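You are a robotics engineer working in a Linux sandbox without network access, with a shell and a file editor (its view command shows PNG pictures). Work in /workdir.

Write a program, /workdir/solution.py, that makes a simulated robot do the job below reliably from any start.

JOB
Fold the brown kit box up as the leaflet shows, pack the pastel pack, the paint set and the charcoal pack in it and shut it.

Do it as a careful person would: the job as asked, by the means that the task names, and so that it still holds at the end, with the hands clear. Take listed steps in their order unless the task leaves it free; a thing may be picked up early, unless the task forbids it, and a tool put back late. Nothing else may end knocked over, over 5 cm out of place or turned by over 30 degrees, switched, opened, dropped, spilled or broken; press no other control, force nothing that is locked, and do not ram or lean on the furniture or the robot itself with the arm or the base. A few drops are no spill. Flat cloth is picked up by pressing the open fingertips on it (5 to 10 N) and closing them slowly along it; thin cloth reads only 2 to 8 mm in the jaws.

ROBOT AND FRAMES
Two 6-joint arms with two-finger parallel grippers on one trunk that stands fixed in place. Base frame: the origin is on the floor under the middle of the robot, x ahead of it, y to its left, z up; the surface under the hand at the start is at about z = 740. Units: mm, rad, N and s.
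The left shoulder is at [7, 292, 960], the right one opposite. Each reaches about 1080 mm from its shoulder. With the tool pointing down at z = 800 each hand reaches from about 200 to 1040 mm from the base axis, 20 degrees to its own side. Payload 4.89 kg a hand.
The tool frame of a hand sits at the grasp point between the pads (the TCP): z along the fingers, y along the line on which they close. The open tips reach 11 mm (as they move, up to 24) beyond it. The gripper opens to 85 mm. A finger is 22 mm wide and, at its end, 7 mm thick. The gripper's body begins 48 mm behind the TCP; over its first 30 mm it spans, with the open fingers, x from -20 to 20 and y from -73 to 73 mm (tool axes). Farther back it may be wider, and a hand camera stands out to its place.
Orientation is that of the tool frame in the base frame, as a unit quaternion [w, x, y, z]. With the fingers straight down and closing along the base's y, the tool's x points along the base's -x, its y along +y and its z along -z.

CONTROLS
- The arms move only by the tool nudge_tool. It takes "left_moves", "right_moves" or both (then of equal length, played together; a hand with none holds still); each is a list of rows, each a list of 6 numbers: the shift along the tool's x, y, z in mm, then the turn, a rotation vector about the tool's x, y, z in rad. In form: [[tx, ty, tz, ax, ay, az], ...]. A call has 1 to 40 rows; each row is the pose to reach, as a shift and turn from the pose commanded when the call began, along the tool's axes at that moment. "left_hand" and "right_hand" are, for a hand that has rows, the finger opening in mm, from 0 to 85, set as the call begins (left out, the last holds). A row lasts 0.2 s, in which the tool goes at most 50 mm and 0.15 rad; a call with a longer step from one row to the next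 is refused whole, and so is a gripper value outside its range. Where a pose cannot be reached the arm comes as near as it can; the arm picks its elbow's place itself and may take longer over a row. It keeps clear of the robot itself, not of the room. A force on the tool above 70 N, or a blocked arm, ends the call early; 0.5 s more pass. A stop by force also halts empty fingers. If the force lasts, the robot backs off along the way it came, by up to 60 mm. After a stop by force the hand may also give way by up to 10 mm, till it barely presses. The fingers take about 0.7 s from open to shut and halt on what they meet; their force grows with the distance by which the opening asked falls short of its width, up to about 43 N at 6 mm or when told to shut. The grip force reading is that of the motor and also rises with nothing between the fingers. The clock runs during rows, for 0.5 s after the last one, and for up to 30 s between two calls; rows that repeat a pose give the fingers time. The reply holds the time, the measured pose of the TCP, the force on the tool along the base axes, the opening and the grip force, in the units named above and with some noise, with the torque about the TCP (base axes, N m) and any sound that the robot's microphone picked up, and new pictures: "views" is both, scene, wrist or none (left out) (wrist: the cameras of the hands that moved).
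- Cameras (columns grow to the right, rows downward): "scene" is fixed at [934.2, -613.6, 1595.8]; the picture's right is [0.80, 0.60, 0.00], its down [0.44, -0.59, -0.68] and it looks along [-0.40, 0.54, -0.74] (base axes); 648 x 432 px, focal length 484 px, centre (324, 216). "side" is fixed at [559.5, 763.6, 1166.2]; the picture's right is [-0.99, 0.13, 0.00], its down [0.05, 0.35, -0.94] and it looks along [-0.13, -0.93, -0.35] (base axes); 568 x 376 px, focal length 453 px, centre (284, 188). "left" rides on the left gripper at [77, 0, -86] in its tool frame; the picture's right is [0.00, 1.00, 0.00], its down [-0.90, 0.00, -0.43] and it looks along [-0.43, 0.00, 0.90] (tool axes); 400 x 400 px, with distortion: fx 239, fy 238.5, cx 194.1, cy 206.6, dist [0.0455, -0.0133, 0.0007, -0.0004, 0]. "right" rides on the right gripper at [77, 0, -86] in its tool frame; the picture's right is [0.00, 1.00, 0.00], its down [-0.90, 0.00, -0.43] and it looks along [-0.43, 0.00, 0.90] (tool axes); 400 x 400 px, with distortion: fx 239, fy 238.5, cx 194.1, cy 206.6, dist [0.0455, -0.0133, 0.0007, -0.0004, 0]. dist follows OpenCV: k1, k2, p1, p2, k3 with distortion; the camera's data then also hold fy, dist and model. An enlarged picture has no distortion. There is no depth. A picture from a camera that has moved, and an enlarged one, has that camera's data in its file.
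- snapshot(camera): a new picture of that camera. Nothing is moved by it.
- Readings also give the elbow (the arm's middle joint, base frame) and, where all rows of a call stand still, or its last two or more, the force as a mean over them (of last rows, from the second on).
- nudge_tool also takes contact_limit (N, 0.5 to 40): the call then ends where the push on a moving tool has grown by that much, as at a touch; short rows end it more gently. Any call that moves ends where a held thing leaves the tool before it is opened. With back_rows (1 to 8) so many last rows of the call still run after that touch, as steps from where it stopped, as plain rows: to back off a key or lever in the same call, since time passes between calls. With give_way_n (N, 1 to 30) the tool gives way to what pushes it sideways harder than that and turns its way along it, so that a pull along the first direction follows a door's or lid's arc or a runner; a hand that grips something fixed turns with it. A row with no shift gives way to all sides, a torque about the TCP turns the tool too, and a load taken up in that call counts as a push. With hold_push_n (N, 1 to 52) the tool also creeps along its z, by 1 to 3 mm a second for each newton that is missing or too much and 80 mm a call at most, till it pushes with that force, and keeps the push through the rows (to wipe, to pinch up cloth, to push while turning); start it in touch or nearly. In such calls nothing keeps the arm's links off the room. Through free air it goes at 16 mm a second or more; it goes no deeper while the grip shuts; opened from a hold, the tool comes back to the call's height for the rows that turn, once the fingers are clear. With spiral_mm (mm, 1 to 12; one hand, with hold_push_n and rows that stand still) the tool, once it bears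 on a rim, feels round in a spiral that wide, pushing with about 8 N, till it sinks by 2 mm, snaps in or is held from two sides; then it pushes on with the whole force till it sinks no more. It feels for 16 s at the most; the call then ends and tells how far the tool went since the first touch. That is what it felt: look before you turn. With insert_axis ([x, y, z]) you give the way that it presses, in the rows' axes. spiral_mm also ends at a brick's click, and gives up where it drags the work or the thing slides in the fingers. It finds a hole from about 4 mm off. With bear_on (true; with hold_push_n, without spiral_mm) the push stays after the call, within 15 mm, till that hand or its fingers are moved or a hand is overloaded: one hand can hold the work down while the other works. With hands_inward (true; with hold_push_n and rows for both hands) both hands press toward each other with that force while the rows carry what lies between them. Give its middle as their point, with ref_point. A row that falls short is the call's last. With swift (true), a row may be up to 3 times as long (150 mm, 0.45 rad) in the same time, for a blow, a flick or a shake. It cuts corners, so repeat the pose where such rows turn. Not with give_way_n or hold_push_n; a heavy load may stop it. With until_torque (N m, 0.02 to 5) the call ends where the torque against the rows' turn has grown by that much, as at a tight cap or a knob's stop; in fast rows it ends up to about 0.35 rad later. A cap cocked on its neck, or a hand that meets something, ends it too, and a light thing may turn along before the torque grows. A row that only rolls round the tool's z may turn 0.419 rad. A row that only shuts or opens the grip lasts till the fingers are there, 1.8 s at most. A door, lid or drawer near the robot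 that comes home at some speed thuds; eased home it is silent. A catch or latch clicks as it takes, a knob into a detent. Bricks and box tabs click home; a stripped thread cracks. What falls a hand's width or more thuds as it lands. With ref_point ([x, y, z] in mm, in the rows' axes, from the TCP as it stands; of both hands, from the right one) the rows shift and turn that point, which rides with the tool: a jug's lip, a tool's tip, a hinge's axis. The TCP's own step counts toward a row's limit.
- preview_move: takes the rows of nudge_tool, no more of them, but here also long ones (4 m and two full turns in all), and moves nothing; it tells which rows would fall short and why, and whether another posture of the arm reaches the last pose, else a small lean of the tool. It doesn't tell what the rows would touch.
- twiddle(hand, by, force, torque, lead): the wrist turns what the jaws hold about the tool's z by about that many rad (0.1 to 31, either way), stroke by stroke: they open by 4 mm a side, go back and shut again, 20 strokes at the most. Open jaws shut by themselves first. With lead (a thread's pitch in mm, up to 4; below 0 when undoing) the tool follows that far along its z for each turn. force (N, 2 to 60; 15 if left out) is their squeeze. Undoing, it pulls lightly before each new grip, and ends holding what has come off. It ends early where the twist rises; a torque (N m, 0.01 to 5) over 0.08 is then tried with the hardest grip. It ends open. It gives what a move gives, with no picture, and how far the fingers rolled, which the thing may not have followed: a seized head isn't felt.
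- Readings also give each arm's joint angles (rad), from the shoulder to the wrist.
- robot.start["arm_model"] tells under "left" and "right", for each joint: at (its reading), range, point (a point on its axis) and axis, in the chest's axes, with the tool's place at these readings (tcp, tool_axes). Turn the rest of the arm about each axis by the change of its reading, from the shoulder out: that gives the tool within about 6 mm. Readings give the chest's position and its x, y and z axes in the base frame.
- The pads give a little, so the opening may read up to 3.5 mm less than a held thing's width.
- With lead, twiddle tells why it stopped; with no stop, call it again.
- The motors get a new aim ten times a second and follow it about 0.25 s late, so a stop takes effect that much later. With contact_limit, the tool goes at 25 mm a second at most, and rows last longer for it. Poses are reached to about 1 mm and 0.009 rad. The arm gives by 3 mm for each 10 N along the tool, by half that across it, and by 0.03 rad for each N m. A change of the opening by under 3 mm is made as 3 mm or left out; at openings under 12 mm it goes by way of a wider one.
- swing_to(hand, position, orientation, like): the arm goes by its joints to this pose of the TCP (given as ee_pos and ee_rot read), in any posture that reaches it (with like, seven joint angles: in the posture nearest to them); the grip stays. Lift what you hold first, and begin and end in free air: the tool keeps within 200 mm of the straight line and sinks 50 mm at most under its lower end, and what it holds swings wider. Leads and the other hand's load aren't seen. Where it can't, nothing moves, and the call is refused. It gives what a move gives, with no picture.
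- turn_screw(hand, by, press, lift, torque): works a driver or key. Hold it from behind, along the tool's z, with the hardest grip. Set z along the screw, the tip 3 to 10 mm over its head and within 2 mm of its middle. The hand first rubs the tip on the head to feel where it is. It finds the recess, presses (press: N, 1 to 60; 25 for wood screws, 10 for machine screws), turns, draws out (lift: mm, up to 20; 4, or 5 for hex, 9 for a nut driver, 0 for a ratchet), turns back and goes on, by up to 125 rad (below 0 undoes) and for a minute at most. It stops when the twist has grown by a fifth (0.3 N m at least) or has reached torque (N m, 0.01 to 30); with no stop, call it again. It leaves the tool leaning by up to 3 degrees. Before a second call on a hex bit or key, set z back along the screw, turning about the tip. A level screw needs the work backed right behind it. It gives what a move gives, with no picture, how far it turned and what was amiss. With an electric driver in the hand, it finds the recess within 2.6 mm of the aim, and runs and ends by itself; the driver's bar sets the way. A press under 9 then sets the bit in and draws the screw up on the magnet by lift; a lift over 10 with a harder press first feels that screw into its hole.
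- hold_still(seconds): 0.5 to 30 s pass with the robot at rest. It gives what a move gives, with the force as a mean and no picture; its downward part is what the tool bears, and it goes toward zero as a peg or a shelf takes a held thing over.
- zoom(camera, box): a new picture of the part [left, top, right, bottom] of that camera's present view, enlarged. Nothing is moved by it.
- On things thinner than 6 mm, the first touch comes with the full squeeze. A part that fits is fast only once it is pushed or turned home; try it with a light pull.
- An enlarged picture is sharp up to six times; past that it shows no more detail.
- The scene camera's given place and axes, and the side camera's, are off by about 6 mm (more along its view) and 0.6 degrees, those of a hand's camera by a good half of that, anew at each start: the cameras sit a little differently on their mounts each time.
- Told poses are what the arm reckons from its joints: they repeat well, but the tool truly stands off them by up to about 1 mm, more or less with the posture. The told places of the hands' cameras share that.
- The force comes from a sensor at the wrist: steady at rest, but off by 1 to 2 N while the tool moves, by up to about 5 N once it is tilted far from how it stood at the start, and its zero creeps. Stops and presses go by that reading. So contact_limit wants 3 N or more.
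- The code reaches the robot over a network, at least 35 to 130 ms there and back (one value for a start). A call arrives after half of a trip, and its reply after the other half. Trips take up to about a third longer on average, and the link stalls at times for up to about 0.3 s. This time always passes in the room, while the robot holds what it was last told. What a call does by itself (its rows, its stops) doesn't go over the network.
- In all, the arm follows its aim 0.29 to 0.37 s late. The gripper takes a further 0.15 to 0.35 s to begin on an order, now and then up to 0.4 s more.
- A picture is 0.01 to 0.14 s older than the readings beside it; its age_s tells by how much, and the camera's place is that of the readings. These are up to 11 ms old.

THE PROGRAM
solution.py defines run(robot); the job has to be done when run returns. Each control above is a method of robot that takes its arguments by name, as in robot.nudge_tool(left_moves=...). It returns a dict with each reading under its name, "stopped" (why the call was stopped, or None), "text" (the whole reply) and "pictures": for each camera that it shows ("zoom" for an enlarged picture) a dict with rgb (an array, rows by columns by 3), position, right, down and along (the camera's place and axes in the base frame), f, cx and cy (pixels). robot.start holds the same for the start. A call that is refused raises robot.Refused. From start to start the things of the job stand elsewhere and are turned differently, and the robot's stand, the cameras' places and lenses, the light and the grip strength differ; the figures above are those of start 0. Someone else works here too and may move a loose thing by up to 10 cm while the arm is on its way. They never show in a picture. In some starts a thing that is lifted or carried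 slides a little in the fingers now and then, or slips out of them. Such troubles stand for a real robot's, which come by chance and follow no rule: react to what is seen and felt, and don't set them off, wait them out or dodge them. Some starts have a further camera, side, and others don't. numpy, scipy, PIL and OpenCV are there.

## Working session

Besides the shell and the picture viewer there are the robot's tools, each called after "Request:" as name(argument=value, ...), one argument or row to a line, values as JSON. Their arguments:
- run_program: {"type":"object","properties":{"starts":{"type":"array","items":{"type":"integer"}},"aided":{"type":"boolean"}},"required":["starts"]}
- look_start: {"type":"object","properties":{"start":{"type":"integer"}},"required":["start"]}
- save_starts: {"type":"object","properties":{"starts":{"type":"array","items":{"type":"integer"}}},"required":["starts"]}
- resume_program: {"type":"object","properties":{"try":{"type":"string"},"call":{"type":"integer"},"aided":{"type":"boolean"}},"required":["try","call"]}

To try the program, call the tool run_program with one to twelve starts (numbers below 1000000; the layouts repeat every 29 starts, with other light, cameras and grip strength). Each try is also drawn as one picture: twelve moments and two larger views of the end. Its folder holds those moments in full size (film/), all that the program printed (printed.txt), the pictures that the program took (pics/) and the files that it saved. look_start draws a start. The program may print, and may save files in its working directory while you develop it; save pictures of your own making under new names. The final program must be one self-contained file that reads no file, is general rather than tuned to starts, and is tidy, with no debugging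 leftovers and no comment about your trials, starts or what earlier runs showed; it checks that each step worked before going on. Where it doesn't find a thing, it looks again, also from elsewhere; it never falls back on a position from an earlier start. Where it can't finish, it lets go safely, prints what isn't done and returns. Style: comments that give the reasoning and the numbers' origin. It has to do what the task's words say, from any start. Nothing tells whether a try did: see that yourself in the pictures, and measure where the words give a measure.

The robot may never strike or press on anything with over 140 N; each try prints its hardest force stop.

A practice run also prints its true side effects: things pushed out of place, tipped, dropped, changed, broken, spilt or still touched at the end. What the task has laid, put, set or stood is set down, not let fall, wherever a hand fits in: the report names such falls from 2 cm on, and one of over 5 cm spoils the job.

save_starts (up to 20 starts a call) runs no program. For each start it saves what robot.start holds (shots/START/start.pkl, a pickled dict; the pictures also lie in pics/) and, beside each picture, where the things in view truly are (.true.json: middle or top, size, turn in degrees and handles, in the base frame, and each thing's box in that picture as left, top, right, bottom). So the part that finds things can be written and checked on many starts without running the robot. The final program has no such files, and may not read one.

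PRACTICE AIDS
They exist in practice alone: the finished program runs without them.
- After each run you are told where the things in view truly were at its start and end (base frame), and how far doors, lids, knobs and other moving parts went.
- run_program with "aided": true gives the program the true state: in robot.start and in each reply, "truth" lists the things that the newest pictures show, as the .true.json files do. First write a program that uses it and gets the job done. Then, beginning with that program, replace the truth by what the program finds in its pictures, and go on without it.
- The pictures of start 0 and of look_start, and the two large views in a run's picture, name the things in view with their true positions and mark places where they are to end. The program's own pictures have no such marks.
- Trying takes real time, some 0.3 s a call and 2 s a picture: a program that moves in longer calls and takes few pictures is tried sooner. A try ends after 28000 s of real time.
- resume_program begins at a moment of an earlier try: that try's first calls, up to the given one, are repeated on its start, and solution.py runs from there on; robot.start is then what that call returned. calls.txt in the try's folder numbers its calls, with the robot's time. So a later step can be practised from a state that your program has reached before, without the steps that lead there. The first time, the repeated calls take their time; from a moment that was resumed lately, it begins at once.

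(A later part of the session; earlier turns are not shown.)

```bash
cd /workdir; ls; ls runs; cat lib1.py lib2.py lib3.py pre.py
```

```text
kin.py
lib0.py
lib1.py
lib2.py
lib3.py
mont.py
ortho.py
pics
pre.py
reach.py
runs
shots
solution.py
start0
v
003_start5
004_start5
005_start5
006_start5
007_start5
008_start5
009_start5
010_start5
011_start5
012_start5
013_start5
014_start5
015_start2
016_start2
017_start2
018_start2
019_start2
020_start2
021_start0
022_start2
023_start2
024_start2
025_start2
import numpy as np, cv2, json, pickle
from scipy.spatial.transform import Rotation as Rot
np.set_printoptions(precision=1,suppress=True,linewidth=160)
def q2R(q): return Rot.from_quat([q[1],q[2],q[3],q[0]]).as_matrix()
def R2q(R):
    q=Rot.from_matrix(R).as_quat(); return [q[3],q[0],q[1],q[2]]
DOWN=np.array([[-1,0,0],[0,1,0],[0,0,-1.]])
rad=np.radians
def Rz(a): return Rot.from_rotvec([0,0,rad(a)]).as_matrix()
def Ry(a): return Rot.from_rotvec([0,rad(a),0]).as_matrix()
def Rx(a): return Rot.from_rotvec([rad(a),0,0]).as_matrix()
H=('left','right')
class B:
    def __init__(s,robot):
        s.r=robot; s.last=robot.start; s.n=0
        s.cmd={h:s.meas(h) for h in H}
    def meas(s,h): return np.array(s.last[h+'_ee_pos'],float),q2R(s.last[h+'_ee_rot'])
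    def F(s,h): return np.array(s.last[h+'_wrist_force'])
    def move(s,left=None,right=None,lg=None,rg=None,step=40,astep=0.14,quiet=False,**kw):
        W={h:w for h,w in zip(H,(left,right)) if w is not None}
        W={h:([w] if isinstance(w,tuple) else w) for h,w in W.items()}
        m=max(len(w) for w in W.values())
        P={h:[] for h in W}; prev={h:s.cmd[h] for h in W}
        for i in range(m):
            n=1; seg={}
            for h,w in W.items():
                p,R=w[min(i,len(w)-1)]; p=np.array(p,float); p0,R0=prev[h]
                rv=Rot.from_matrix(R0.T@R).as_rotvec(); seg[h]=(p0,R0,p-p0,rv); prev[h]=(p,R)
                n=max(n,int(np.ceil(np.linalg.norm(p-p0)/step-1e-6)),int(np.ceil(np.linalg.norm(rv)/astep-1e-6)))
            for h,(p0,R0,d,rv) in seg.items():
                P[h]+=[(p0+d*k/n,R0@Rot.from_rotvec(rv*k/n).as_matrix()) for k in range(1,n+1)]
        N=len(next(iter(P.values())))
        views=kw.pop('views',None)
        for a in range(0,N,40):
            arg=dict(kw); start=dict(s.cmd)
            if views and a+40>=N: arg['views']=views
            for h in P:
                p0,R0=s.cmd[h]
                arg[h+'_moves']=[[float(x) for x in list(R0.T@(p-p0))+list(Rot.from_matrix(R0.T@R).as_rotvec())] for p,R in P[h][a:a+40]]
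                g=lg if h=='left' else rg
                if g is not None and a==0: arg[h+'_hand']=g
            s.last=s.r.nudge_tool(**arg); s.n+=1
            for h in P: s.cmd[h]=P[h][a:a+40][-1]
            if s.last['stopped']:
                import re
                why=s.last['stopped']; k=re.search(r'row (\d+)',why)
                for h in P:
                    s.cmd[h]=s.meas(h)
                    if k and "row's line" in why:
                        pts=[start[h]]+P[h][a:a+40]; i=int(k.group(1)); best=None
                        for j in range(1,i+1):
                            d=pts[j][0]-pts[j-1][0]; t=np.clip((s.meas(h)[0]-pts[j-1][0])@d/max(d@d,1e-9),0,1)
                            q=pts[j-1][0]+t*d; e=np.linalg.norm(q-s.meas(h)[0])
                            if best is None or e<=best[0]: best=(e,q,pts[j-1][1]@Rot.from_rotvec(t*Rot.from_matrix(pts[j-1][1].T@pts[j][1]).as_rotvec()).as_matrix())
                        s.cmd[h]=best[1:]
                break
        if not quiet:
            print(f"#{s.n} t={s.last['time']}",*[f"{h[0]} cmd{prev[h][0]} err{s.meas(h)[0]-prev[h][0]} F{s.F(h)} g{s.last[h+'_finger_gap']}" for h in P],(s.last['stopped'] or '')[:75], s.last.get('sound',''))
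        return s.last
    def ang(s,tag=''):
        T=s.last.get('truth')
        if T is None: print('no truth'); return
        T=T['things'] if isinstance(T,dict) else T
        short=lambda n:''.join(w[0] if w in('left','right','front','back') else w[:4] for w in n.split()[3:])
        seen=s.__dict__.setdefault('seen',{}); out=[]
        for t in sorted(T,key=lambda t:t['name']):
            if 'now' in t and abs(t['now']-seen.get(t['name'],0))>1.4: seen[t['name']]=t['now']; out.append(f"{short(t['name'])}={t['now']:.0f}")
            if 'yaw' in t and 'centre' in t:
                c=np.r_[t['centre'],t['yaw'],t.get('tilt',0)]
                if np.abs(c-seen.setdefault(t['name'],c)).max()>1.5: seen[t['name']]=c; out.append(f"{t['name']}@{c}")
        print(' ',tag,f"t{s.last['time']:.0f} L",s.F('left').round(0),'R',s.F('right').round(0),*out)
    def A(s,name):
        return [t['now'] for t in s.last['truth'] if t['name']=='brown kit box '+name][0]
def tip_len(g): return -33.1+np.sqrt(57**2-(g/2-6)**2)
def unit(a): return np.array([np.cos(rad(a)),np.sin(rad(a)),0.])
Z=np.array([0,0,1.])
OTHER={'left':'right','right':'left'}
SG={'left':1,'right':-1}
class W(B):
    def frame(s):
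        T={t['name'][14:]:t for t in s.last['truth'] if t['name'].startswith('brown')}
        t=T['']; s.O=np.array(t['centre'][:2]+[740.]); s.yaw=t['yaw']+90
        M={'left side':(0,86),'right side':(0,-86),'front wall':(-64.7,0),'back wall':(64.7,0)}
        A=[(0,0)];Bq=[t['centre'][:2]]
        if abs(T.get('back wall',{'now':9})['now'])<2 and abs(T.get('lid',{'now':9})['now'])<2: M.update({'lid':(117.6,0),'lid flap':(239.6,0),'left lid wing':(179.1,82.6),'right lid wing':(179.1,-82.6)})
        for k,v in M.items():
            if k in T: A.append(v);Bq.append(T[k]['pivot'][:2])
        A=np.array(A)@[1,1j];Bq=np.array(Bq)@[1,1j]
        r=np.sum((Bq-Bq.mean())*np.conj(A-A.mean())); r/=abs(r); o=Bq.mean()-r*A.mean()
        s.O=np.array([o.real,o.imag,740.]); s.yaw=np.degrees(np.angle(r)); s.Rb=Rz(s.yaw)
    def ori(s,cam,toward=0,lean=0):
        return s.Rb@Rot.from_rotvec(np.cross(Z,unit(toward))*rad(lean)).as_matrix()@Rz(cam-180)@DOWN
    def at(s,p,R,x=0,y=0,g=0): return (s.O+s.Rb@np.array(p,float)-R@[x,y,tip_len(g)],R)
    def where(s,h,x=0,y=0,g=0):
        p,R=s.meas(h); return s.Rb.T@(p+R@[x,y,tip_len(g)]-s.O)
    def go(s,h,w,g=None,free=False,**kw):
        kw.setdefault('quiet',True)
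        r=s.move(**{h:w,h[0]+'g':g},**kw)
        e=np.linalg.norm(s.meas(h)[0]-s.cmd[h][0])
        extra=[l for l in r['text'].split('\n') if not l.startswith(('time','left','right','chest','truth','stops so far'))]
        if extra and 'contact_limit' not in kw or e>4 and 'hold_push_n' not in kw: print('   !!',h,'err',e.round(1),str(extra)[:250])
        if 'passed its limit' in (r['stopped'] or ''): raise Exception(r['stopped'])
        if free and e>1.5: s.cmd[h]=s.meas(h)
        return r
    def up(s,h,z=880,g=None):
        p,R=s.cmd[h]
        if p[2]<z: s.move(**{h:(np.r_[p[:2],z],R),h[0]+'g':g},quiet=True); s.cmd[h]=s.meas(h)
    def travel(s,h,pose,g=None,z=880,back=40):
        s.up(h,z)
        p,R=s.cmd[h]; pre=pose[0]-pose[1][:,2]*back; z=max(z,pre[2])
        w=[]
        rv=Rot.from_matrix(R.T@pose[1]).as_rotvec()
        def head(R):
            a=np.degrees(np.arctan2(R[1,0],R[0,0]))*SG[h]; return (a+40)%360-40
        a0,a1=head(R),head(pose[1])
        if abs(a1-a0)>120: w.append((np.r_[(p[:2]+pre[:2])/2,max(z,p[2])],Rz(SG[h]*(a0+a1)/2-180)@DOWN))
        s.go(h,w+[(np.r_[pre[:2],z],pose[1])],g,free=True)
        s.go(h,[(pre,pose[1]),pose],step=25)
    def press(s,h,uv,toward,lean=22,cam=None,f=25):
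        R=s.ori(90*SG[h] if cam is None else cam,toward,lean)
        s.travel(h,s.at([*uv,10],R),0,back=0)
        s.go(h,[s.cmd[h]]*8,hold_push_n=f,bear_on=True,insert_axis=[float(x) for x in R.T@-Z])
        s.cmd[h]=(s.meas(h)[0]-Z*0.3*f,R)
    def park(s,h):
        s.travel(h,(np.array([430,330*SG[h],950.]),DOWN))
    def fold(s,h,P,ddeg,L,peak,cam=None,r=38,push=3,log=False):
        P=np.array([*P,0.]); d=unit(ddeg); cam=ddeg if cam is None else cam
        R=s.ori(cam,ddeg+180,2); x=-11 if cam==ddeg else 11
        TT=lambda a,z:s.at(P+d*a+Z*z,R,x=x)
        s.travel(h,TT(L+6,6),0)
        s.go(h,TT(L+6,-6),contact_limit=4,step=2)
        z=s.where(h,x=x)[2]
        s.go(h,[TT(L+6,z-1),TT(L-push,z-1),TT(L-push,z-1)],step=2); s.ang('edge')
        def C(th):
            a=rad(th)
            if th<=90:
                o=np.interp(th,[0,40,90],[0,0,L-r]); pu=np.interp(th,[0,35,55],[push,push,-0.8])
                return TT(L*np.cos(a)-pu,z+L*np.sin(a)-o)
            return TT(r*np.cos(a)+0.8*np.sin(a),z+0.8+r*np.sin(a)-0.8*np.cos(a))
        s.go(h,[C(t) for t in np.arange(0,31,2)]); s.ang('30')
        s.go(h,[C(t) for t in np.arange(32,61,2)]+[C(t) for t in np.arange(65,peak,5)]+[C(peak)]*2); s.ang('peak')
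        return C
    def dwell(s,t): s.last=s.r.hold_still(seconds=t)
    def ear(s,h,e,gend=8,side=82):
        sg=SG[h]; R=s.ori(180,90*sg,90-side)
        t=np.array([0,sg*np.cos(rad(side)),np.sin(rad(side))]); n=np.array([0,-sg*np.sin(rad(side)),np.cos(rad(side))])
        Hh=np.array([e*62.4,sg*86,0.8]); A=np.array([e,0,0.])
        def F(a,nn,g,hh=22): return s.at(Hh+A*a+n*(nn-g/2)+t*hh,R,g=g)   # inner finger's pad face
        g=45
        s.travel(h,F(42,-36,g),g)
        s.go(h,[F(42,-10,g),F(40,5,g),F(34,20,g),F(22,30,g),F(8,33,g),F(-6,32,g),F(-16,30,g)],step=6); s.ang('swept')
        s.go(h,[F(-20,28,30)]*2,30,step=5)
        s.go(h,[F(-24,16,18)]*2,18,step=5)
        s.go(h,[F(-24,gend-1,gend)]*4,gend,step=5); s.ang('pinch')
        s.go(h,[F(-22,18,20)]*2,20)
        s.go(h,[F(-20,33,35)]*2,35)
        s.go(h,F(-20,33,35,75),step=20); s.ang('ear')
    def edge_lift(s,h,e,peak=70,r=44,push=2.5,dwell=4,vv=86):
        sg=SG[h]
        def C(th,v=vv-push,dz=0):
            R=s.ori(90*sg,90*sg,np.interp(th,[0,15,50],[-2,-2,10]))
            return s.at([e*(64.7+r*np.cos(rad(th))),sg*v,z+dz+r*np.sin(rad(th))],R,x=-11)
        z=0
        s.travel(h,C(0,vv+6,6),0)
        s.go(h,C(0,vv+6,-6),contact_limit=4,step=2)
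        z=s.where(h,x=-11)[2]
        s.go(h,[C(0,vv+6,-1),C(0,dz=-1),C(0,dz=-1)],step=2); s.ang('edge')
        s.go(h,[C(t) for t in np.arange(0,31,3)]); s.ang('30')
        s.go(h,[C(t) for t in np.arange(33,peak+1,3)]); s.ang('peak')
        s.dwell(dwell)
        s.go(h,[C(t) for t in np.arange(peak,39,-6)]+[C(40,vv+10)]); s.ang('rest')
TIPPTS=np.array([[sx*x,sy*y,-z] for x,y,z in((11,6,0),(11,13,6)) for sx in(1,-1) for sy in(1,-1)])
class X(W):
    def lean(s,cam,lu,lv):
        return s.ori(cam,np.degrees(np.arctan2(lv,lu)),np.hypot(lu,lv))
    def Fb(s,h): return s.Rb.T@s.F(h)
    def engage(s,h,P,out,want=6,x=-11):
        s.travel(h,P(6,6),0); s.go(h,[P(6,5)]*3); F0=s.Fb(h)
        s.go(h,P(6,-6),contact_limit=4,step=2)
        z=s.where(h,x=x)[2]
        zc=z-0.6; gap=-1.5; log=[]
        s.go(h,[P(6,zc),P(4,zc),P(gap,zc)]+[P(gap,zc)]*2,step=2)
        for k in range(7):
            F=s.Fb(h)-F0; log.append((round(F@out,1),round(F[2],1)))
            if F@out>want+1.0*max(F[2],0): break
            gap-=0.8; s.go(h,[P(gap,zc)]*3)
        s.move(**{h:[P(gap,z-3),P(gap,z-6),P(gap,z-6),P(gap,z-3),P(gap,z)]},quiet=True)
        print('  engage',h,'z',z.round(1),'gap',round(gap,1),[tuple(map(float,l)) for l in log])
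        return z,gap,F0
    def fold2(s,h,P,ddeg,L,peak,r=38,dwell=12,cam=None):
        P=np.array([*P,0.]); d=unit(ddeg); cam=ddeg if cam is None else cam
        R=s.ori(cam,ddeg+180,2); x=-11 if cam==ddeg else 11
        TT=lambda a,z:s.at(P+d*a+Z*z,R,x=x)
        for k in range(3):
            z,gap,F0=s.engage(h,lambda g,z:TT(L+g,z),d,x=x)
            def C(th):
                a=rad(th)
                if th<=90:
                    o=np.interp(th,[0,40,90],[0,0,L-r]); pu=np.interp(th,[0,35,55],[-gap,-gap,-0.8])
                    return TT(L*np.cos(a)-pu,z+L*np.sin(a)-o)
                return TT(r*np.cos(a)+0.8*np.sin(a),z+0.8+r*np.sin(a)-0.8*np.cos(a)+np.interp(th,[150,180],[0,1.2]))
            s.go(h,[C(t) for t in np.arange(0,37,3)]+[C(36)]*2); s.ang('36')
            if (s.Fb(h)-F0)@d>2.5: break
        s.go(h,[C(t) for t in np.arange(39,61,3)]+[C(t) for t in np.arange(65,peak,5)]+[C(peak)]*2); s.ang('peak')
        s.dwell(dwell)
        s.go(h,[C(t) for t in np.arange(peak,59,-8)]); s.ang('rest')
    def ear2(s,h,e,peak=146,dwell=6,r=44,z=5):
        sg=SG[h]; Hp=np.array([e*62.4,sg*87,0])
        def C(phi,off=0):
            a=rad(phi); d=np.array([e*np.cos(a),-sg*np.sin(a),0]); m=np.array([e*np.sin(a),sg*np.cos(a),0])
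            roll=np.interp(phi,[0,45,135,180],[0,40,-40,0])
            R=s.lean(90*sg-e*sg*roll,np.interp(phi,[0,90,180],[14,10,14])*m[0],13*m[1]); pts=TIPPTS@(s.Rb.T@R).T
            rise=np.interp(phi,[0,60,100,135,160],[0,7,8,2,0])
            return s.at(Hp+d*r+m*(0.8+off-(pts@m).min())+Z*(z+rise-pts[:,2].min()),R)
        s.travel(h,C(0,16),0)
        for a,b in((0,30),(30,60),(60,90),(90,120),(120,peak)):
            s.go(h,[C(p) for p in np.linspace(a,b,6)],contact_limit=10); s.ang(b)
            if s.last['stopped']: raise Exception('jam')
        s.dwell(dwell)
        s.go(h,[C(p) for p in np.arange(peak,59,-8)]); s.ang('rest')
    def square_side(s,h):
        sg=SG[h]; R=s.lean(90*sg,0,8*sg); P=lambda v:s.at([0,sg*v,32],R,x=-11)
        s.travel(h,P(104),0); s.go(h,P(85.5),step=4,contact_limit=4); s.ang('squared'); s.dwell(5); s.go(h,P(100),step=5); s.ang('rest')
    def front_up(s,h,dwell=10,peak=178):
        s.fold2(h,(-121.5,0),180,53,peak,dwell=4,cam=0)
        R=s.ori(0,0,1); TT=lambda a,z:s.at([-a,0,z],R,x=11)
        s.travel(h,TT(140,1.5),0,z=840)
        s.go(h,TT(110,1.5),step=2,contact_limit=6); a0=-s.where(h,x=11)[0]; s.ang(f'root {a0:.1f}')
        L=a0-64.7
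        def C(th):
            a=rad(th); p=np.interp(th,[0,40,60],[2.5,2.5,-0.8])
            return TT(64.7+L*np.cos(a)-p,1.5+L*np.sin(a)-np.interp(th,[0,45,90],[0,0,20]))
        for a,b in((0,15),(15,30),(30,45),(45,60),(60,75),(75,87)):
            s.go(h,[C(t) for t in np.arange(a,b+1,3)]); s.ang(b)
        s.dwell(dwell)
        s.go(h,[C(t) for t in np.arange(87,39,-5)]+[TT(125,28)]); s.ang('rest')
    def roll_in(s,h,v=50,rho=33):
        sg=SG[h]
        def G(u,z,g,lean):
            R=s.lean(90*sg,-lean,5*sg); y=g/2*np.sign((s.Rb.T@R)[0,1])
            return s.at([u,sg*v,z],R,y=-y,g=g)
        s.travel(h,G(-118,32,64,12),64,z=900); s.ang('around')
        s.go(h,[G(-100,36,64,12),G(-85,42,64,15),G(-68,45,64,18)],step=4,contact_limit=8); s.ang('upright')
        s.go(h,[G(-68,45,g,18) for g in(64,40,40,40)],40,step=15); s.ang('over')
        s.go(h,[G(-67,42,40,0)],astep=0.04,contact_limit=12); s.ang('down'); u0=-67
        for g in(36,31,26,21,16,12,7):
            z=53.5-np.sqrt(rho**2-(g-6.3)**2); u0=np.interp(g,[12,30],[-65.5,-67])
            s.go(h,[G(u0,z,g,0)]*3,g,step=4); s.ang(f"g{g} {s.last[h+'_finger_gap']} {s.last[h+'_grip_force']} {s.last.get('sound','')}")
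        s.go(h,[s.cmd[h]]*3,20); s.ang('open')
        s.up(h); s.ang('up')
def resumed(robot,holder=None,f=25):
    b=X(robot); b.last=robot.snapshot(camera='side'); b.last=robot.hold_still(seconds=0.5); b.frame(); b.ang('resumed')
    if holder: b.cmd[holder]=(b.meas(holder)[0]-Z*0.3*f,b.meas(holder)[1])
    return b
def lookall(b):
    b.up('left'); b.up('right')
    b.move(left=b.at([60,170,260],b.lean(90,0,10)),right=b.at([-20,-170,260],b.lean(-90,0,-10)),views='both',quiet=True); b.frame(); b.ang('look')
```

```bash
cd /workdir; tail -n 60 solution.py; cat runs/025_start2/printed.txt | tail -n 80; cat kin.py ortho.py mont.py
```

```text
            rise=np.interp(phi,[0,60,100,135,160],[0,7,8,2,0])
            return s.at(Hp+d*r+m*(0.8+off-(pts@m).min())+Z*(z+rise-pts[:,2].min()),R)
        s.travel(h,C(0,16),0)
        for a,b in((0,30),(30,60),(60,90),(90,120),(120,peak)):
            s.go(h,[C(p) for p in np.linspace(a,b,6)],contact_limit=10); s.ang(b)
            if s.last['stopped']: raise Exception('jam')
        s.dwell(dwell)
        s.go(h,[C(p) for p in np.arange(peak,59,-8)]); s.ang('rest')
    def square_side(s,h):
        sg=SG[h]; R=s.lean(90*sg,0,8*sg); P=lambda v:s.at([0,sg*v,32],R,x=-11)
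        s.travel(h,P(104),0); s.go(h,P(85.5),step=4,contact_limit=4); s.ang('squared'); s.dwell(5); s.go(h,P(100),step=5); s.ang('rest')
    def front_up(s,h,dwell=10,peak=178):
        s.fold2(h,(-121.5,0),180,53,peak,dwell=4,cam=0)
        R=s.ori(0,0,1); TT=lambda a,z:s.at([-a,0,z],R,x=11)
        s.travel(h,TT(140,1.5),0,z=840)
        s.go(h,TT(110,1.5),step=2,contact_limit=6); a0=-s.where(h,x=11)[0]; s.ang(f'root {a0:.1f}')
        L=a0-64.7
        def C(th):
            a=rad(th); p=np.interp(th,[0,40,60],[2.5,2.5,-0.8])
            return TT(64.7+L*np.cos(a)-p,1.5+L*np.sin(a)-np.interp(th,[0,45,90],[0,0,20]))
        for a,b in((0,15),(15,30),(30,45),(45,60),(60,75),(75,87)):
            s.go(h,[C(t) for t in np.arange(a,b+1,3)]); s.ang(b)
        s.dwell(dwell)
        s.go(h,[C(t) for t in np.arange(87,39,-5)]+[TT(125,28)]); s.ang('rest')
    def roll_in(s,h,v=50,rho=33):
        sg=SG[h]
        def G(u,z,g,lean):
            R=s.lean(90*sg,-lean,5*sg); y=g/2*np.sign((s.Rb.T@R)[0,1])
            return s.at([u,sg*v,z],R,y=-y,g=g)
        s.travel(h,G(-118,32,64,12),64,z=900); s.ang('around')
        s.go(h,[G(-100,36,64,12),G(-85,42,64,15),G(-68,45,64,18)],step=4,contact_limit=8); s.ang('upright')
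        s.go(h,[G(-68,45,g,18) for g in(64,40,40,40)],40,step=15); s.ang('over')
        s.go(h,[G(-67,42,40,0)],astep=0.04,contact_limit=12); s.ang('down'); u0=-67
        for g in(36,31,26,21,16,12,7):
            z=53.5-np.sqrt(rho**2-(g-6.3)**2); u0=np.interp(g,[12,30],[-65.5,-67])
            s.go(h,[G(u0,z,g,0)]*3,g,step=4); s.ang(f"g{g} {s.last[h+'_finger_gap']} {s.last[h+'_grip_force']} {s.last.get('sound','')}")
        s.go(h,[s.cmd[h]]*3,20); s.ang('open')
        s.up(h); s.ang('up')
def resumed(robot,holder=None,f=25):
    b=X(robot); b.last=robot.snapshot(camera='side'); b.last=robot.hold_still(seconds=0.5); b.frame(); b.ang('resumed')
    if holder: b.cmd[holder]=(b.meas(holder)[0]-Z*0.3*f,b.meas(holder)[1])
    return b
def lookall(b):
    b.up('left'); b.up('right')
    b.move(left=b.at([60,170,260],b.lean(90,0,10)),right=b.at([-20,-170,260],b.lean(-90,0,-10)),views='both',quiet=True); b.frame(); b.ang('look')
def run(robot):
    b=X(robot); b.frame(); lookall(b)
    for h in H:
        sg=SG[h]; o=OTHER[h]
        b.press(o,(0,-35*sg),-90*sg)
        b.fold2(h,(0,86*sg),90*sg,53.3,144,dwell=20)
        for e in (-1,1): b.ear2(h,e)
        b.square_side(h)
        lookall(b)
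    print('t',b.last['time'])
    b.press('right',(25,0),0,lean=25,f=28)
    b.front_up('left')
    print('t',b.last['time']); b.frame()
    b.roll_in('left')
    lookall(b)
  rest t57 L [0. 0. 0.] R [-2. -1. 24.] lbear=-1 lfear=-1 lside=85
  30 t64 L [0. 1. 0.] R [-3.  1. 24.] lfear=27
  60 t66 L [-0.  1.  0.] R [-3.  0. 24.] lfear=54
  90 t68 L [-0.  0.  0.] R [-3.  1. 24.] lfear=87 lside=86
  120 t70 L [-0. -0.  0.] R [-3.  1. 24.] lfear=114
  146 t72 L [ 0. -0.  0.] R [-2.  0. 24.] lfear=146 lside=84
  rest t81 L [1. 0. 0.] R [-2.  0. 23.] brown kit box@[ 427. -109.  741.  -73.    0.] lfear=86 lside=82
  30 t89 L [ 0.  2. -0.] R [-1.  0. 26.] lbear=31
  60 t91 L [ 1.  1. -0.] R [-1.  1. 26.] lbear=58 lside=83
  90 t93 L [0. 1. 0.] R [-1.  1. 26.] lbear=91 lside=86
  120 t95 L [ 1.  0. -0.] R [-1.  0. 26.] lbear=118
  146 t97 L [ 1. -0. -0.] R [-1.  0. 26.] lbear=148 lside=84
  rest t106 L [ 0.  0. -0.] R [-1. -0. 26.] lbear=87 lside=82
  squared t112 L [-0.  1.  0.] R [-1.  0. 26.] lside=89
  rest t119 L [ 0.  0. -0.] R [-1.  0. 26.] lside=86
  look t124 L [ 0.  1. -0.] R [-1. -0.  0.]
  engage right z 0.2 gap -3.1 [(5.3, 2.5), (7.7, 2.4), (10.7, 2.5)]
  36 t147 L [-1.  4. 26.] R [ 0. -1.  0.] rside=6
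  engage right z -0.1 gap -3.9 [(3.2, 2.5), (4.6, 1.9), (7.5, 2.0), (10.1, 2.2)]
  36 t165 L [-1.  4. 26.] R [ 0. -2. -1.] rside=42
  engage right z 0.1 gap -4.7 [(1.9, 2.1), (3.1, 2.3), (4.5, 2.5), (6.9, 2.8), (8.1, 1.7)]
  36 t185 L [-2.  4. 26.] R [ 2. -3. -0.] rside=44
  peak t191 L [-1.  4. 26.] R [ 1. -4.  4.] rbear=-9 rfear=-9 rside=143
  rest t215 L [-1.  4. 26.] R [ 0. -0.  0.] rbear=-1 rfear=-1 rside=86
  30 t221 L [-1.  3. 25.] R [ 0. -1.  0.] rfear=30
  60 t223 L [-1.  3. 25.] R [-1. -2.  0.] rfear=56
  90 t225 L [-1.  3. 26.] R [-0. -1.  0.] rfear=88 rside=88
  120 t227 L [-1.  2. 26.] R [-0. -2.  1.] rfear=115
  146 t229 L [-1.  3. 26.] R [ 0. -0.  1.] rfear=146 rside=84
  rest t239 L [-1.  2. 26.] R [ 0. -1.  0.] rfear=86 rside=82
  30 t248 L [-0.  2. 25.] R [ 0. -0.  0.] rbear=31
  60 t250 L [-0.  2. 26.] R [ 0.  0. -1.] rbear=59
  90 t252 L [-0.  2. 25.] R [ 0. -0.  0.] rbear=90 rside=86
  120 t254 L [-0.  2. 26.] R [ 0. -0. -0.] rbear=117
  146 t256 L [-1.  2. 26.] R [1. 0. 0.] rbear=146 rside=84
  rest t266 L [-0.  2. 26.] R [-0.  0.  0.] rbear=86 rside=83
  squared t273 L [-0.  2. 26.] R [ 0. -2.  0.] rside=92
  rest t280 L [-0.  2. 26.] R [-0.  0.  0.] rside=86
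  look t284 L [0. 0. 0.] R [-0. -0.  0.]
t 284.3
  engage left z 0.1 gap -6.3 [(1.4, 2.2), (3.0, 2.1), (5.2, 2.6), (5.1, 2.5), (7.6, 2.9), (7.7, 2.9), (9.9, 3.3)]
  36 t315 L [-6. -1.  3.] R [-1.  1. 28.] innewall=22 walltop=16
  peak t322 L [-2.  1.  3.] R [-1.  1. 29.] brown kit box@[ 429. -108.  741.  -73.    0.] innewall=156 walltop=21
  rest t330 L [0. 0. 0.] R [-1.  0. 28.] innewall=91 walltop=9
  root 120.4 t337 L [-0.  0.  0.] R [-1.  1. 29.] innewall=94
  15 t339 L [-6. -2.  0.] R [-1.  1. 29.] fwall=14 innewall=92
  30 t341 L [-6. -1.  2.] R [ 0.  1. 28.] fwall=28
  45 t343 L [-4. -0.  1.] R [ 0.  1. 28.] fwall=43
   !! left err 4.3 []
  60 t345 L [-9.  0.  9.] R [ 0.  0. 28.] fwall=52
   !! left err 12.3 []
  75 t347 L [-15.   4.  28.] R [ 1.  1. 28.] fwall=66 walltop=13
   !! left err 18.9 []
  87 t349 L [-11.  10.  45.] R [ 1.  0. 27.] fwall=82 lfear=88 rfear=89
  rest t362 L [0. 1. 0.] R [ 1.  1. 29.] fwall=41 lfear=86 rfear=86 walltop=9
t 362.1
  around t368 L [0. 1. 1.] R [ 1.  1. 29.]
  upright t372 L [-1.  0.  1.] R [ 1.  0. 28.] fwall=86 lfear=89 rfear=89 rside=85
   !! left err 0.0 ['stopped in row 4 (left hand): the held thing left the tool; the commanded pose is now the measured one']
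  over t374 L [1. 0. 3.] R [ 1.  1. 29.] fwall=88 innewall=85 lfear=117 lside=82 rfear=117 rside=82
   !! left err 4.8 ["stopped in row 6 (left hand): the force on the tool changed by as much as was asked; the commanded pose now lies on the row's line, as far along as the tool got"]
  down t376 L [0. 0. 2.] R [ 2.  1. 28.] fwall=92 innewall=87 lfear=122 lside=85 rfear=106 rside=85
   !! left err 16.9 []
  g36 37.6 10.0  t377 L [ 1.  7. 33.] R [ 2.  0. 28.] lfear=124 lside=86 rfear=116
   !! left err 23.2 []
  g31 35.6 21.9  t379 L [ 2. 11. 48.] R [ 2.  0. 28.] innewall=89
   !! left err 27.1 []
  g26 34.4 32.7  t381 L [ 4. 13. 56.] R [ 2. -0. 28.] innewall=94 lfear=122 lside=88 rfear=115 rside=87 walltop=6
   !! left err 28.9 []
  g21 34.0 32.1  t382 L [ 6. 13. 58.] R [ 2. -0. 28.] innewall=98 lfear=114
   !! left err 26.6 []
  g16 29.6 35.7  t384 L [ 8. 13. 53.] R [ 2. -0. 28.] innewall=107 lfear=109 lside=91 rfear=110 rside=92 walltop=4
   !! left err 27.9 []
  g12 29.2 34.3  t386 L [10. 13. 53.] R [ 2. -0. 28.] innewall=109
   !! left err 28.8 []
  g7 29.2 34.2  t387 L [15. 16. 53.] R [ 1. -1. 28.] walltop=2
   !! left err 28.5 []
  open t388 L [16. 16. 51.] R [ 1. -1. 28.] innewall=111 rfear=109
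  up t389 L [ 0.  1. -0.] R [-0.  0. 29.] fwall=51 innewall=92 lfear=86 lside=86 rfear=86 rside=86 walltop=7
  look t395 L [-0.  1.  0.] R [-1.  0.  1.]
import numpy as np,pickle,json,glob
from scipy.spatial.transform import Rotation as Rot
def fk(m,q):
    R=np.eye(3);t=np.zeros(3);P=[];A=[]
    for i in range(7):
        p=R@m['point'][i]+t;a=R@np.array(m['axis'][i]);P.append(p);A.append(a)
        D=Rot.from_rotvec(a*(q[i]-m['at'][i])).as_matrix();R=D@R;t=D@(t-p)+p
    return R@m['tcp']+t+[0,0,960],R@np.array(m['tool_axes']).T,np.array(P)+[0,0,960],np.array(A)
def ik(m,p,R,q=None):
    q=np.array(m['at'] if q is None else q,float)
    for k in range(60):
        t,Q,P,A=fk(m,q);e=np.r_[p-t,300*Rot.from_matrix(R@Q.T).as_rotvec()]
        if np.linalg.norm(e)<0.1:break
        J=np.vstack([np.cross(A,t-P).T,300*A.T]);d=np.linalg.solve(J.T@J+100*np.eye(7),J.T@e);q+=d*min(1,0.4/np.abs(d).max())
    return q,np.linalg.norm(e)
def layout(n):
    T={}
    for f in glob.glob(f'shots/{n}/pics/*.true.json'):
        t=json.load(open(f));t=t if isinstance(t,list) else t['things']
        for x in t:T[x['name']]=x
    return T
import cv2,json,numpy as np,glob,sys
def load(f):
    p=json.load(open(f.replace('.png','.json'))); p={k:(np.array(v) if isinstance(v,list) else v) for k,v in p.items()}
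    p['rgb']=cv2.imread(f)[:,:,::-1].copy(); return p
def proj(p,X):
    d=np.asarray(X,float)-p['position']; z=d@p['along']; x=d@p['right']/z; y=d@p['down']/z
    if 'dist' in p:
        k1,k2,p1,p2,k3=p['dist']; r2=x*x+y*y; s=1+k1*r2+k2*r2*r2+k3*r2**3
        x,y=x*s+2*p1*x*y+p2*(r2+2*x*x),y*s+p1*(r2+2*y*y)+2*p2*x*y
    return np.stack([p['cx']+p['f']*x,p['cy']+p.get('fy',p['f'])*y],-1)
import sys,cv2,numpy as np
def mont(ims,cols,out,labels=None):
    h=max(i.shape[0] for i in ims);w=max(i.shape[1] for i in ims)
    rows=(len(ims)+cols-1)//cols
    M=np.zeros((rows*h,cols*w,3),np.uint8)
    for k,i in enumerate(ims):
        i=i.copy()
        if labels: cv2.putText(i,str(labels[k]),(5,18),0,0.55,(0,255,255),2)
        M[k//cols*h:k//cols*h+i.shape[0],k%cols*w:k%cols*w+i.shape[1]]=i
    cv2.imwrite(out,M)
if __name__=='__main__':
    out=sys.argv[1];cols=int(sys.argv[2]);fs=sys.argv[3:]
    mont([cv2.imread(f) for f in fs],cols,out,[f.split('/')[-1] if 'shots' not in f else f.split('/')[1] for f in fs])
```

```bash
cd /workdir; ls v runs/025_start2 runs/025_start2/film runs/025_start2/pics; tail -n 45 runs/025_start2/calls.txt | cut -c1-150
```

```text
runs/025_start2:
calls.txt
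film
film.png
pics
printed.txt
solution.py

runs/025_start2/film:
00_0s.png
01_20s.png
02_54s.png
03_79s.png
04_97s.png
05_124s.png
06_148s.png
07_185s.png
08_236s.png
09_284s.png
10_339s.png
11_395s.png

runs/025_start2/pics:
000_left.json
000_left.png
000_right.json
000_right.png
000_scene.json
000_scene.png
000_side.json
000_side.png
001_left.json
001_left.png
001_right.json
001_right.png
001_scene.json
001_scene.png
062_left.json
062_left.png
062_right.json
062_right.png
062_scene.json
062_scene.png
142_left.json
142_left.png
142_right.json
142_right.png
142_scene.json
142_scene.png
196_left.json
196_left.png
196_right.json
196_right.png
196_scene.json
196_scene.png

v:
a.png
b.png
blank_raw.png
118 296.4 s nudge_tool
119 297.7 s nudge_tool
120 299.2 s nudge_tool
121 301.4 s nudge_tool
122 302.7 s nudge_tool
123 304.0 s nudge_tool
124 305.4 s nudge_tool
125 306.7 s nudge_tool
126 308.1 s nudge_tool
127 309.4 s nudge_tool
128 311.1 s nudge_tool
129 314.9 s nudge_tool
130 322.2 s nudge_tool
131 326.8 s hold_still
132 330.5 s nudge_tool
133 331.6 s nudge_tool
134 332.5 s nudge_tool
135 334.0 s nudge_tool
136 337.2 s nudge_tool
137 339.2 s nudge_tool
138 341.1 s nudge_tool
139 343.0 s nudge_tool
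140 345.0 s nudge_tool
141 346.9 s nudge_tool
142 348.6 s nudge_tool
143 359.2 s hold_still
144 362.1 s nudge_tool
145 363.6 s nudge_tool
146 366.7 s nudge_tool
147 368.4 s nudge_tool
148 372.0 s nudge_tool
149 373.6 s nudge_tool
150 375.5 s nudge_tool
151 377.2 s nudge_tool
152 379.4 s nudge_tool
153 380.9 s nudge_tool
154 382.2 s nudge_tool
155 384.2 s nudge_tool
156 385.5 s nudge_tool
157 386.9 s nudge_tool
158 388.2 s nudge_tool
159 389.3 s nudge_tool
160 390.2 s nudge_tool
161 392.6 s nudge_tool
162 394.6 s nudge_tool
```

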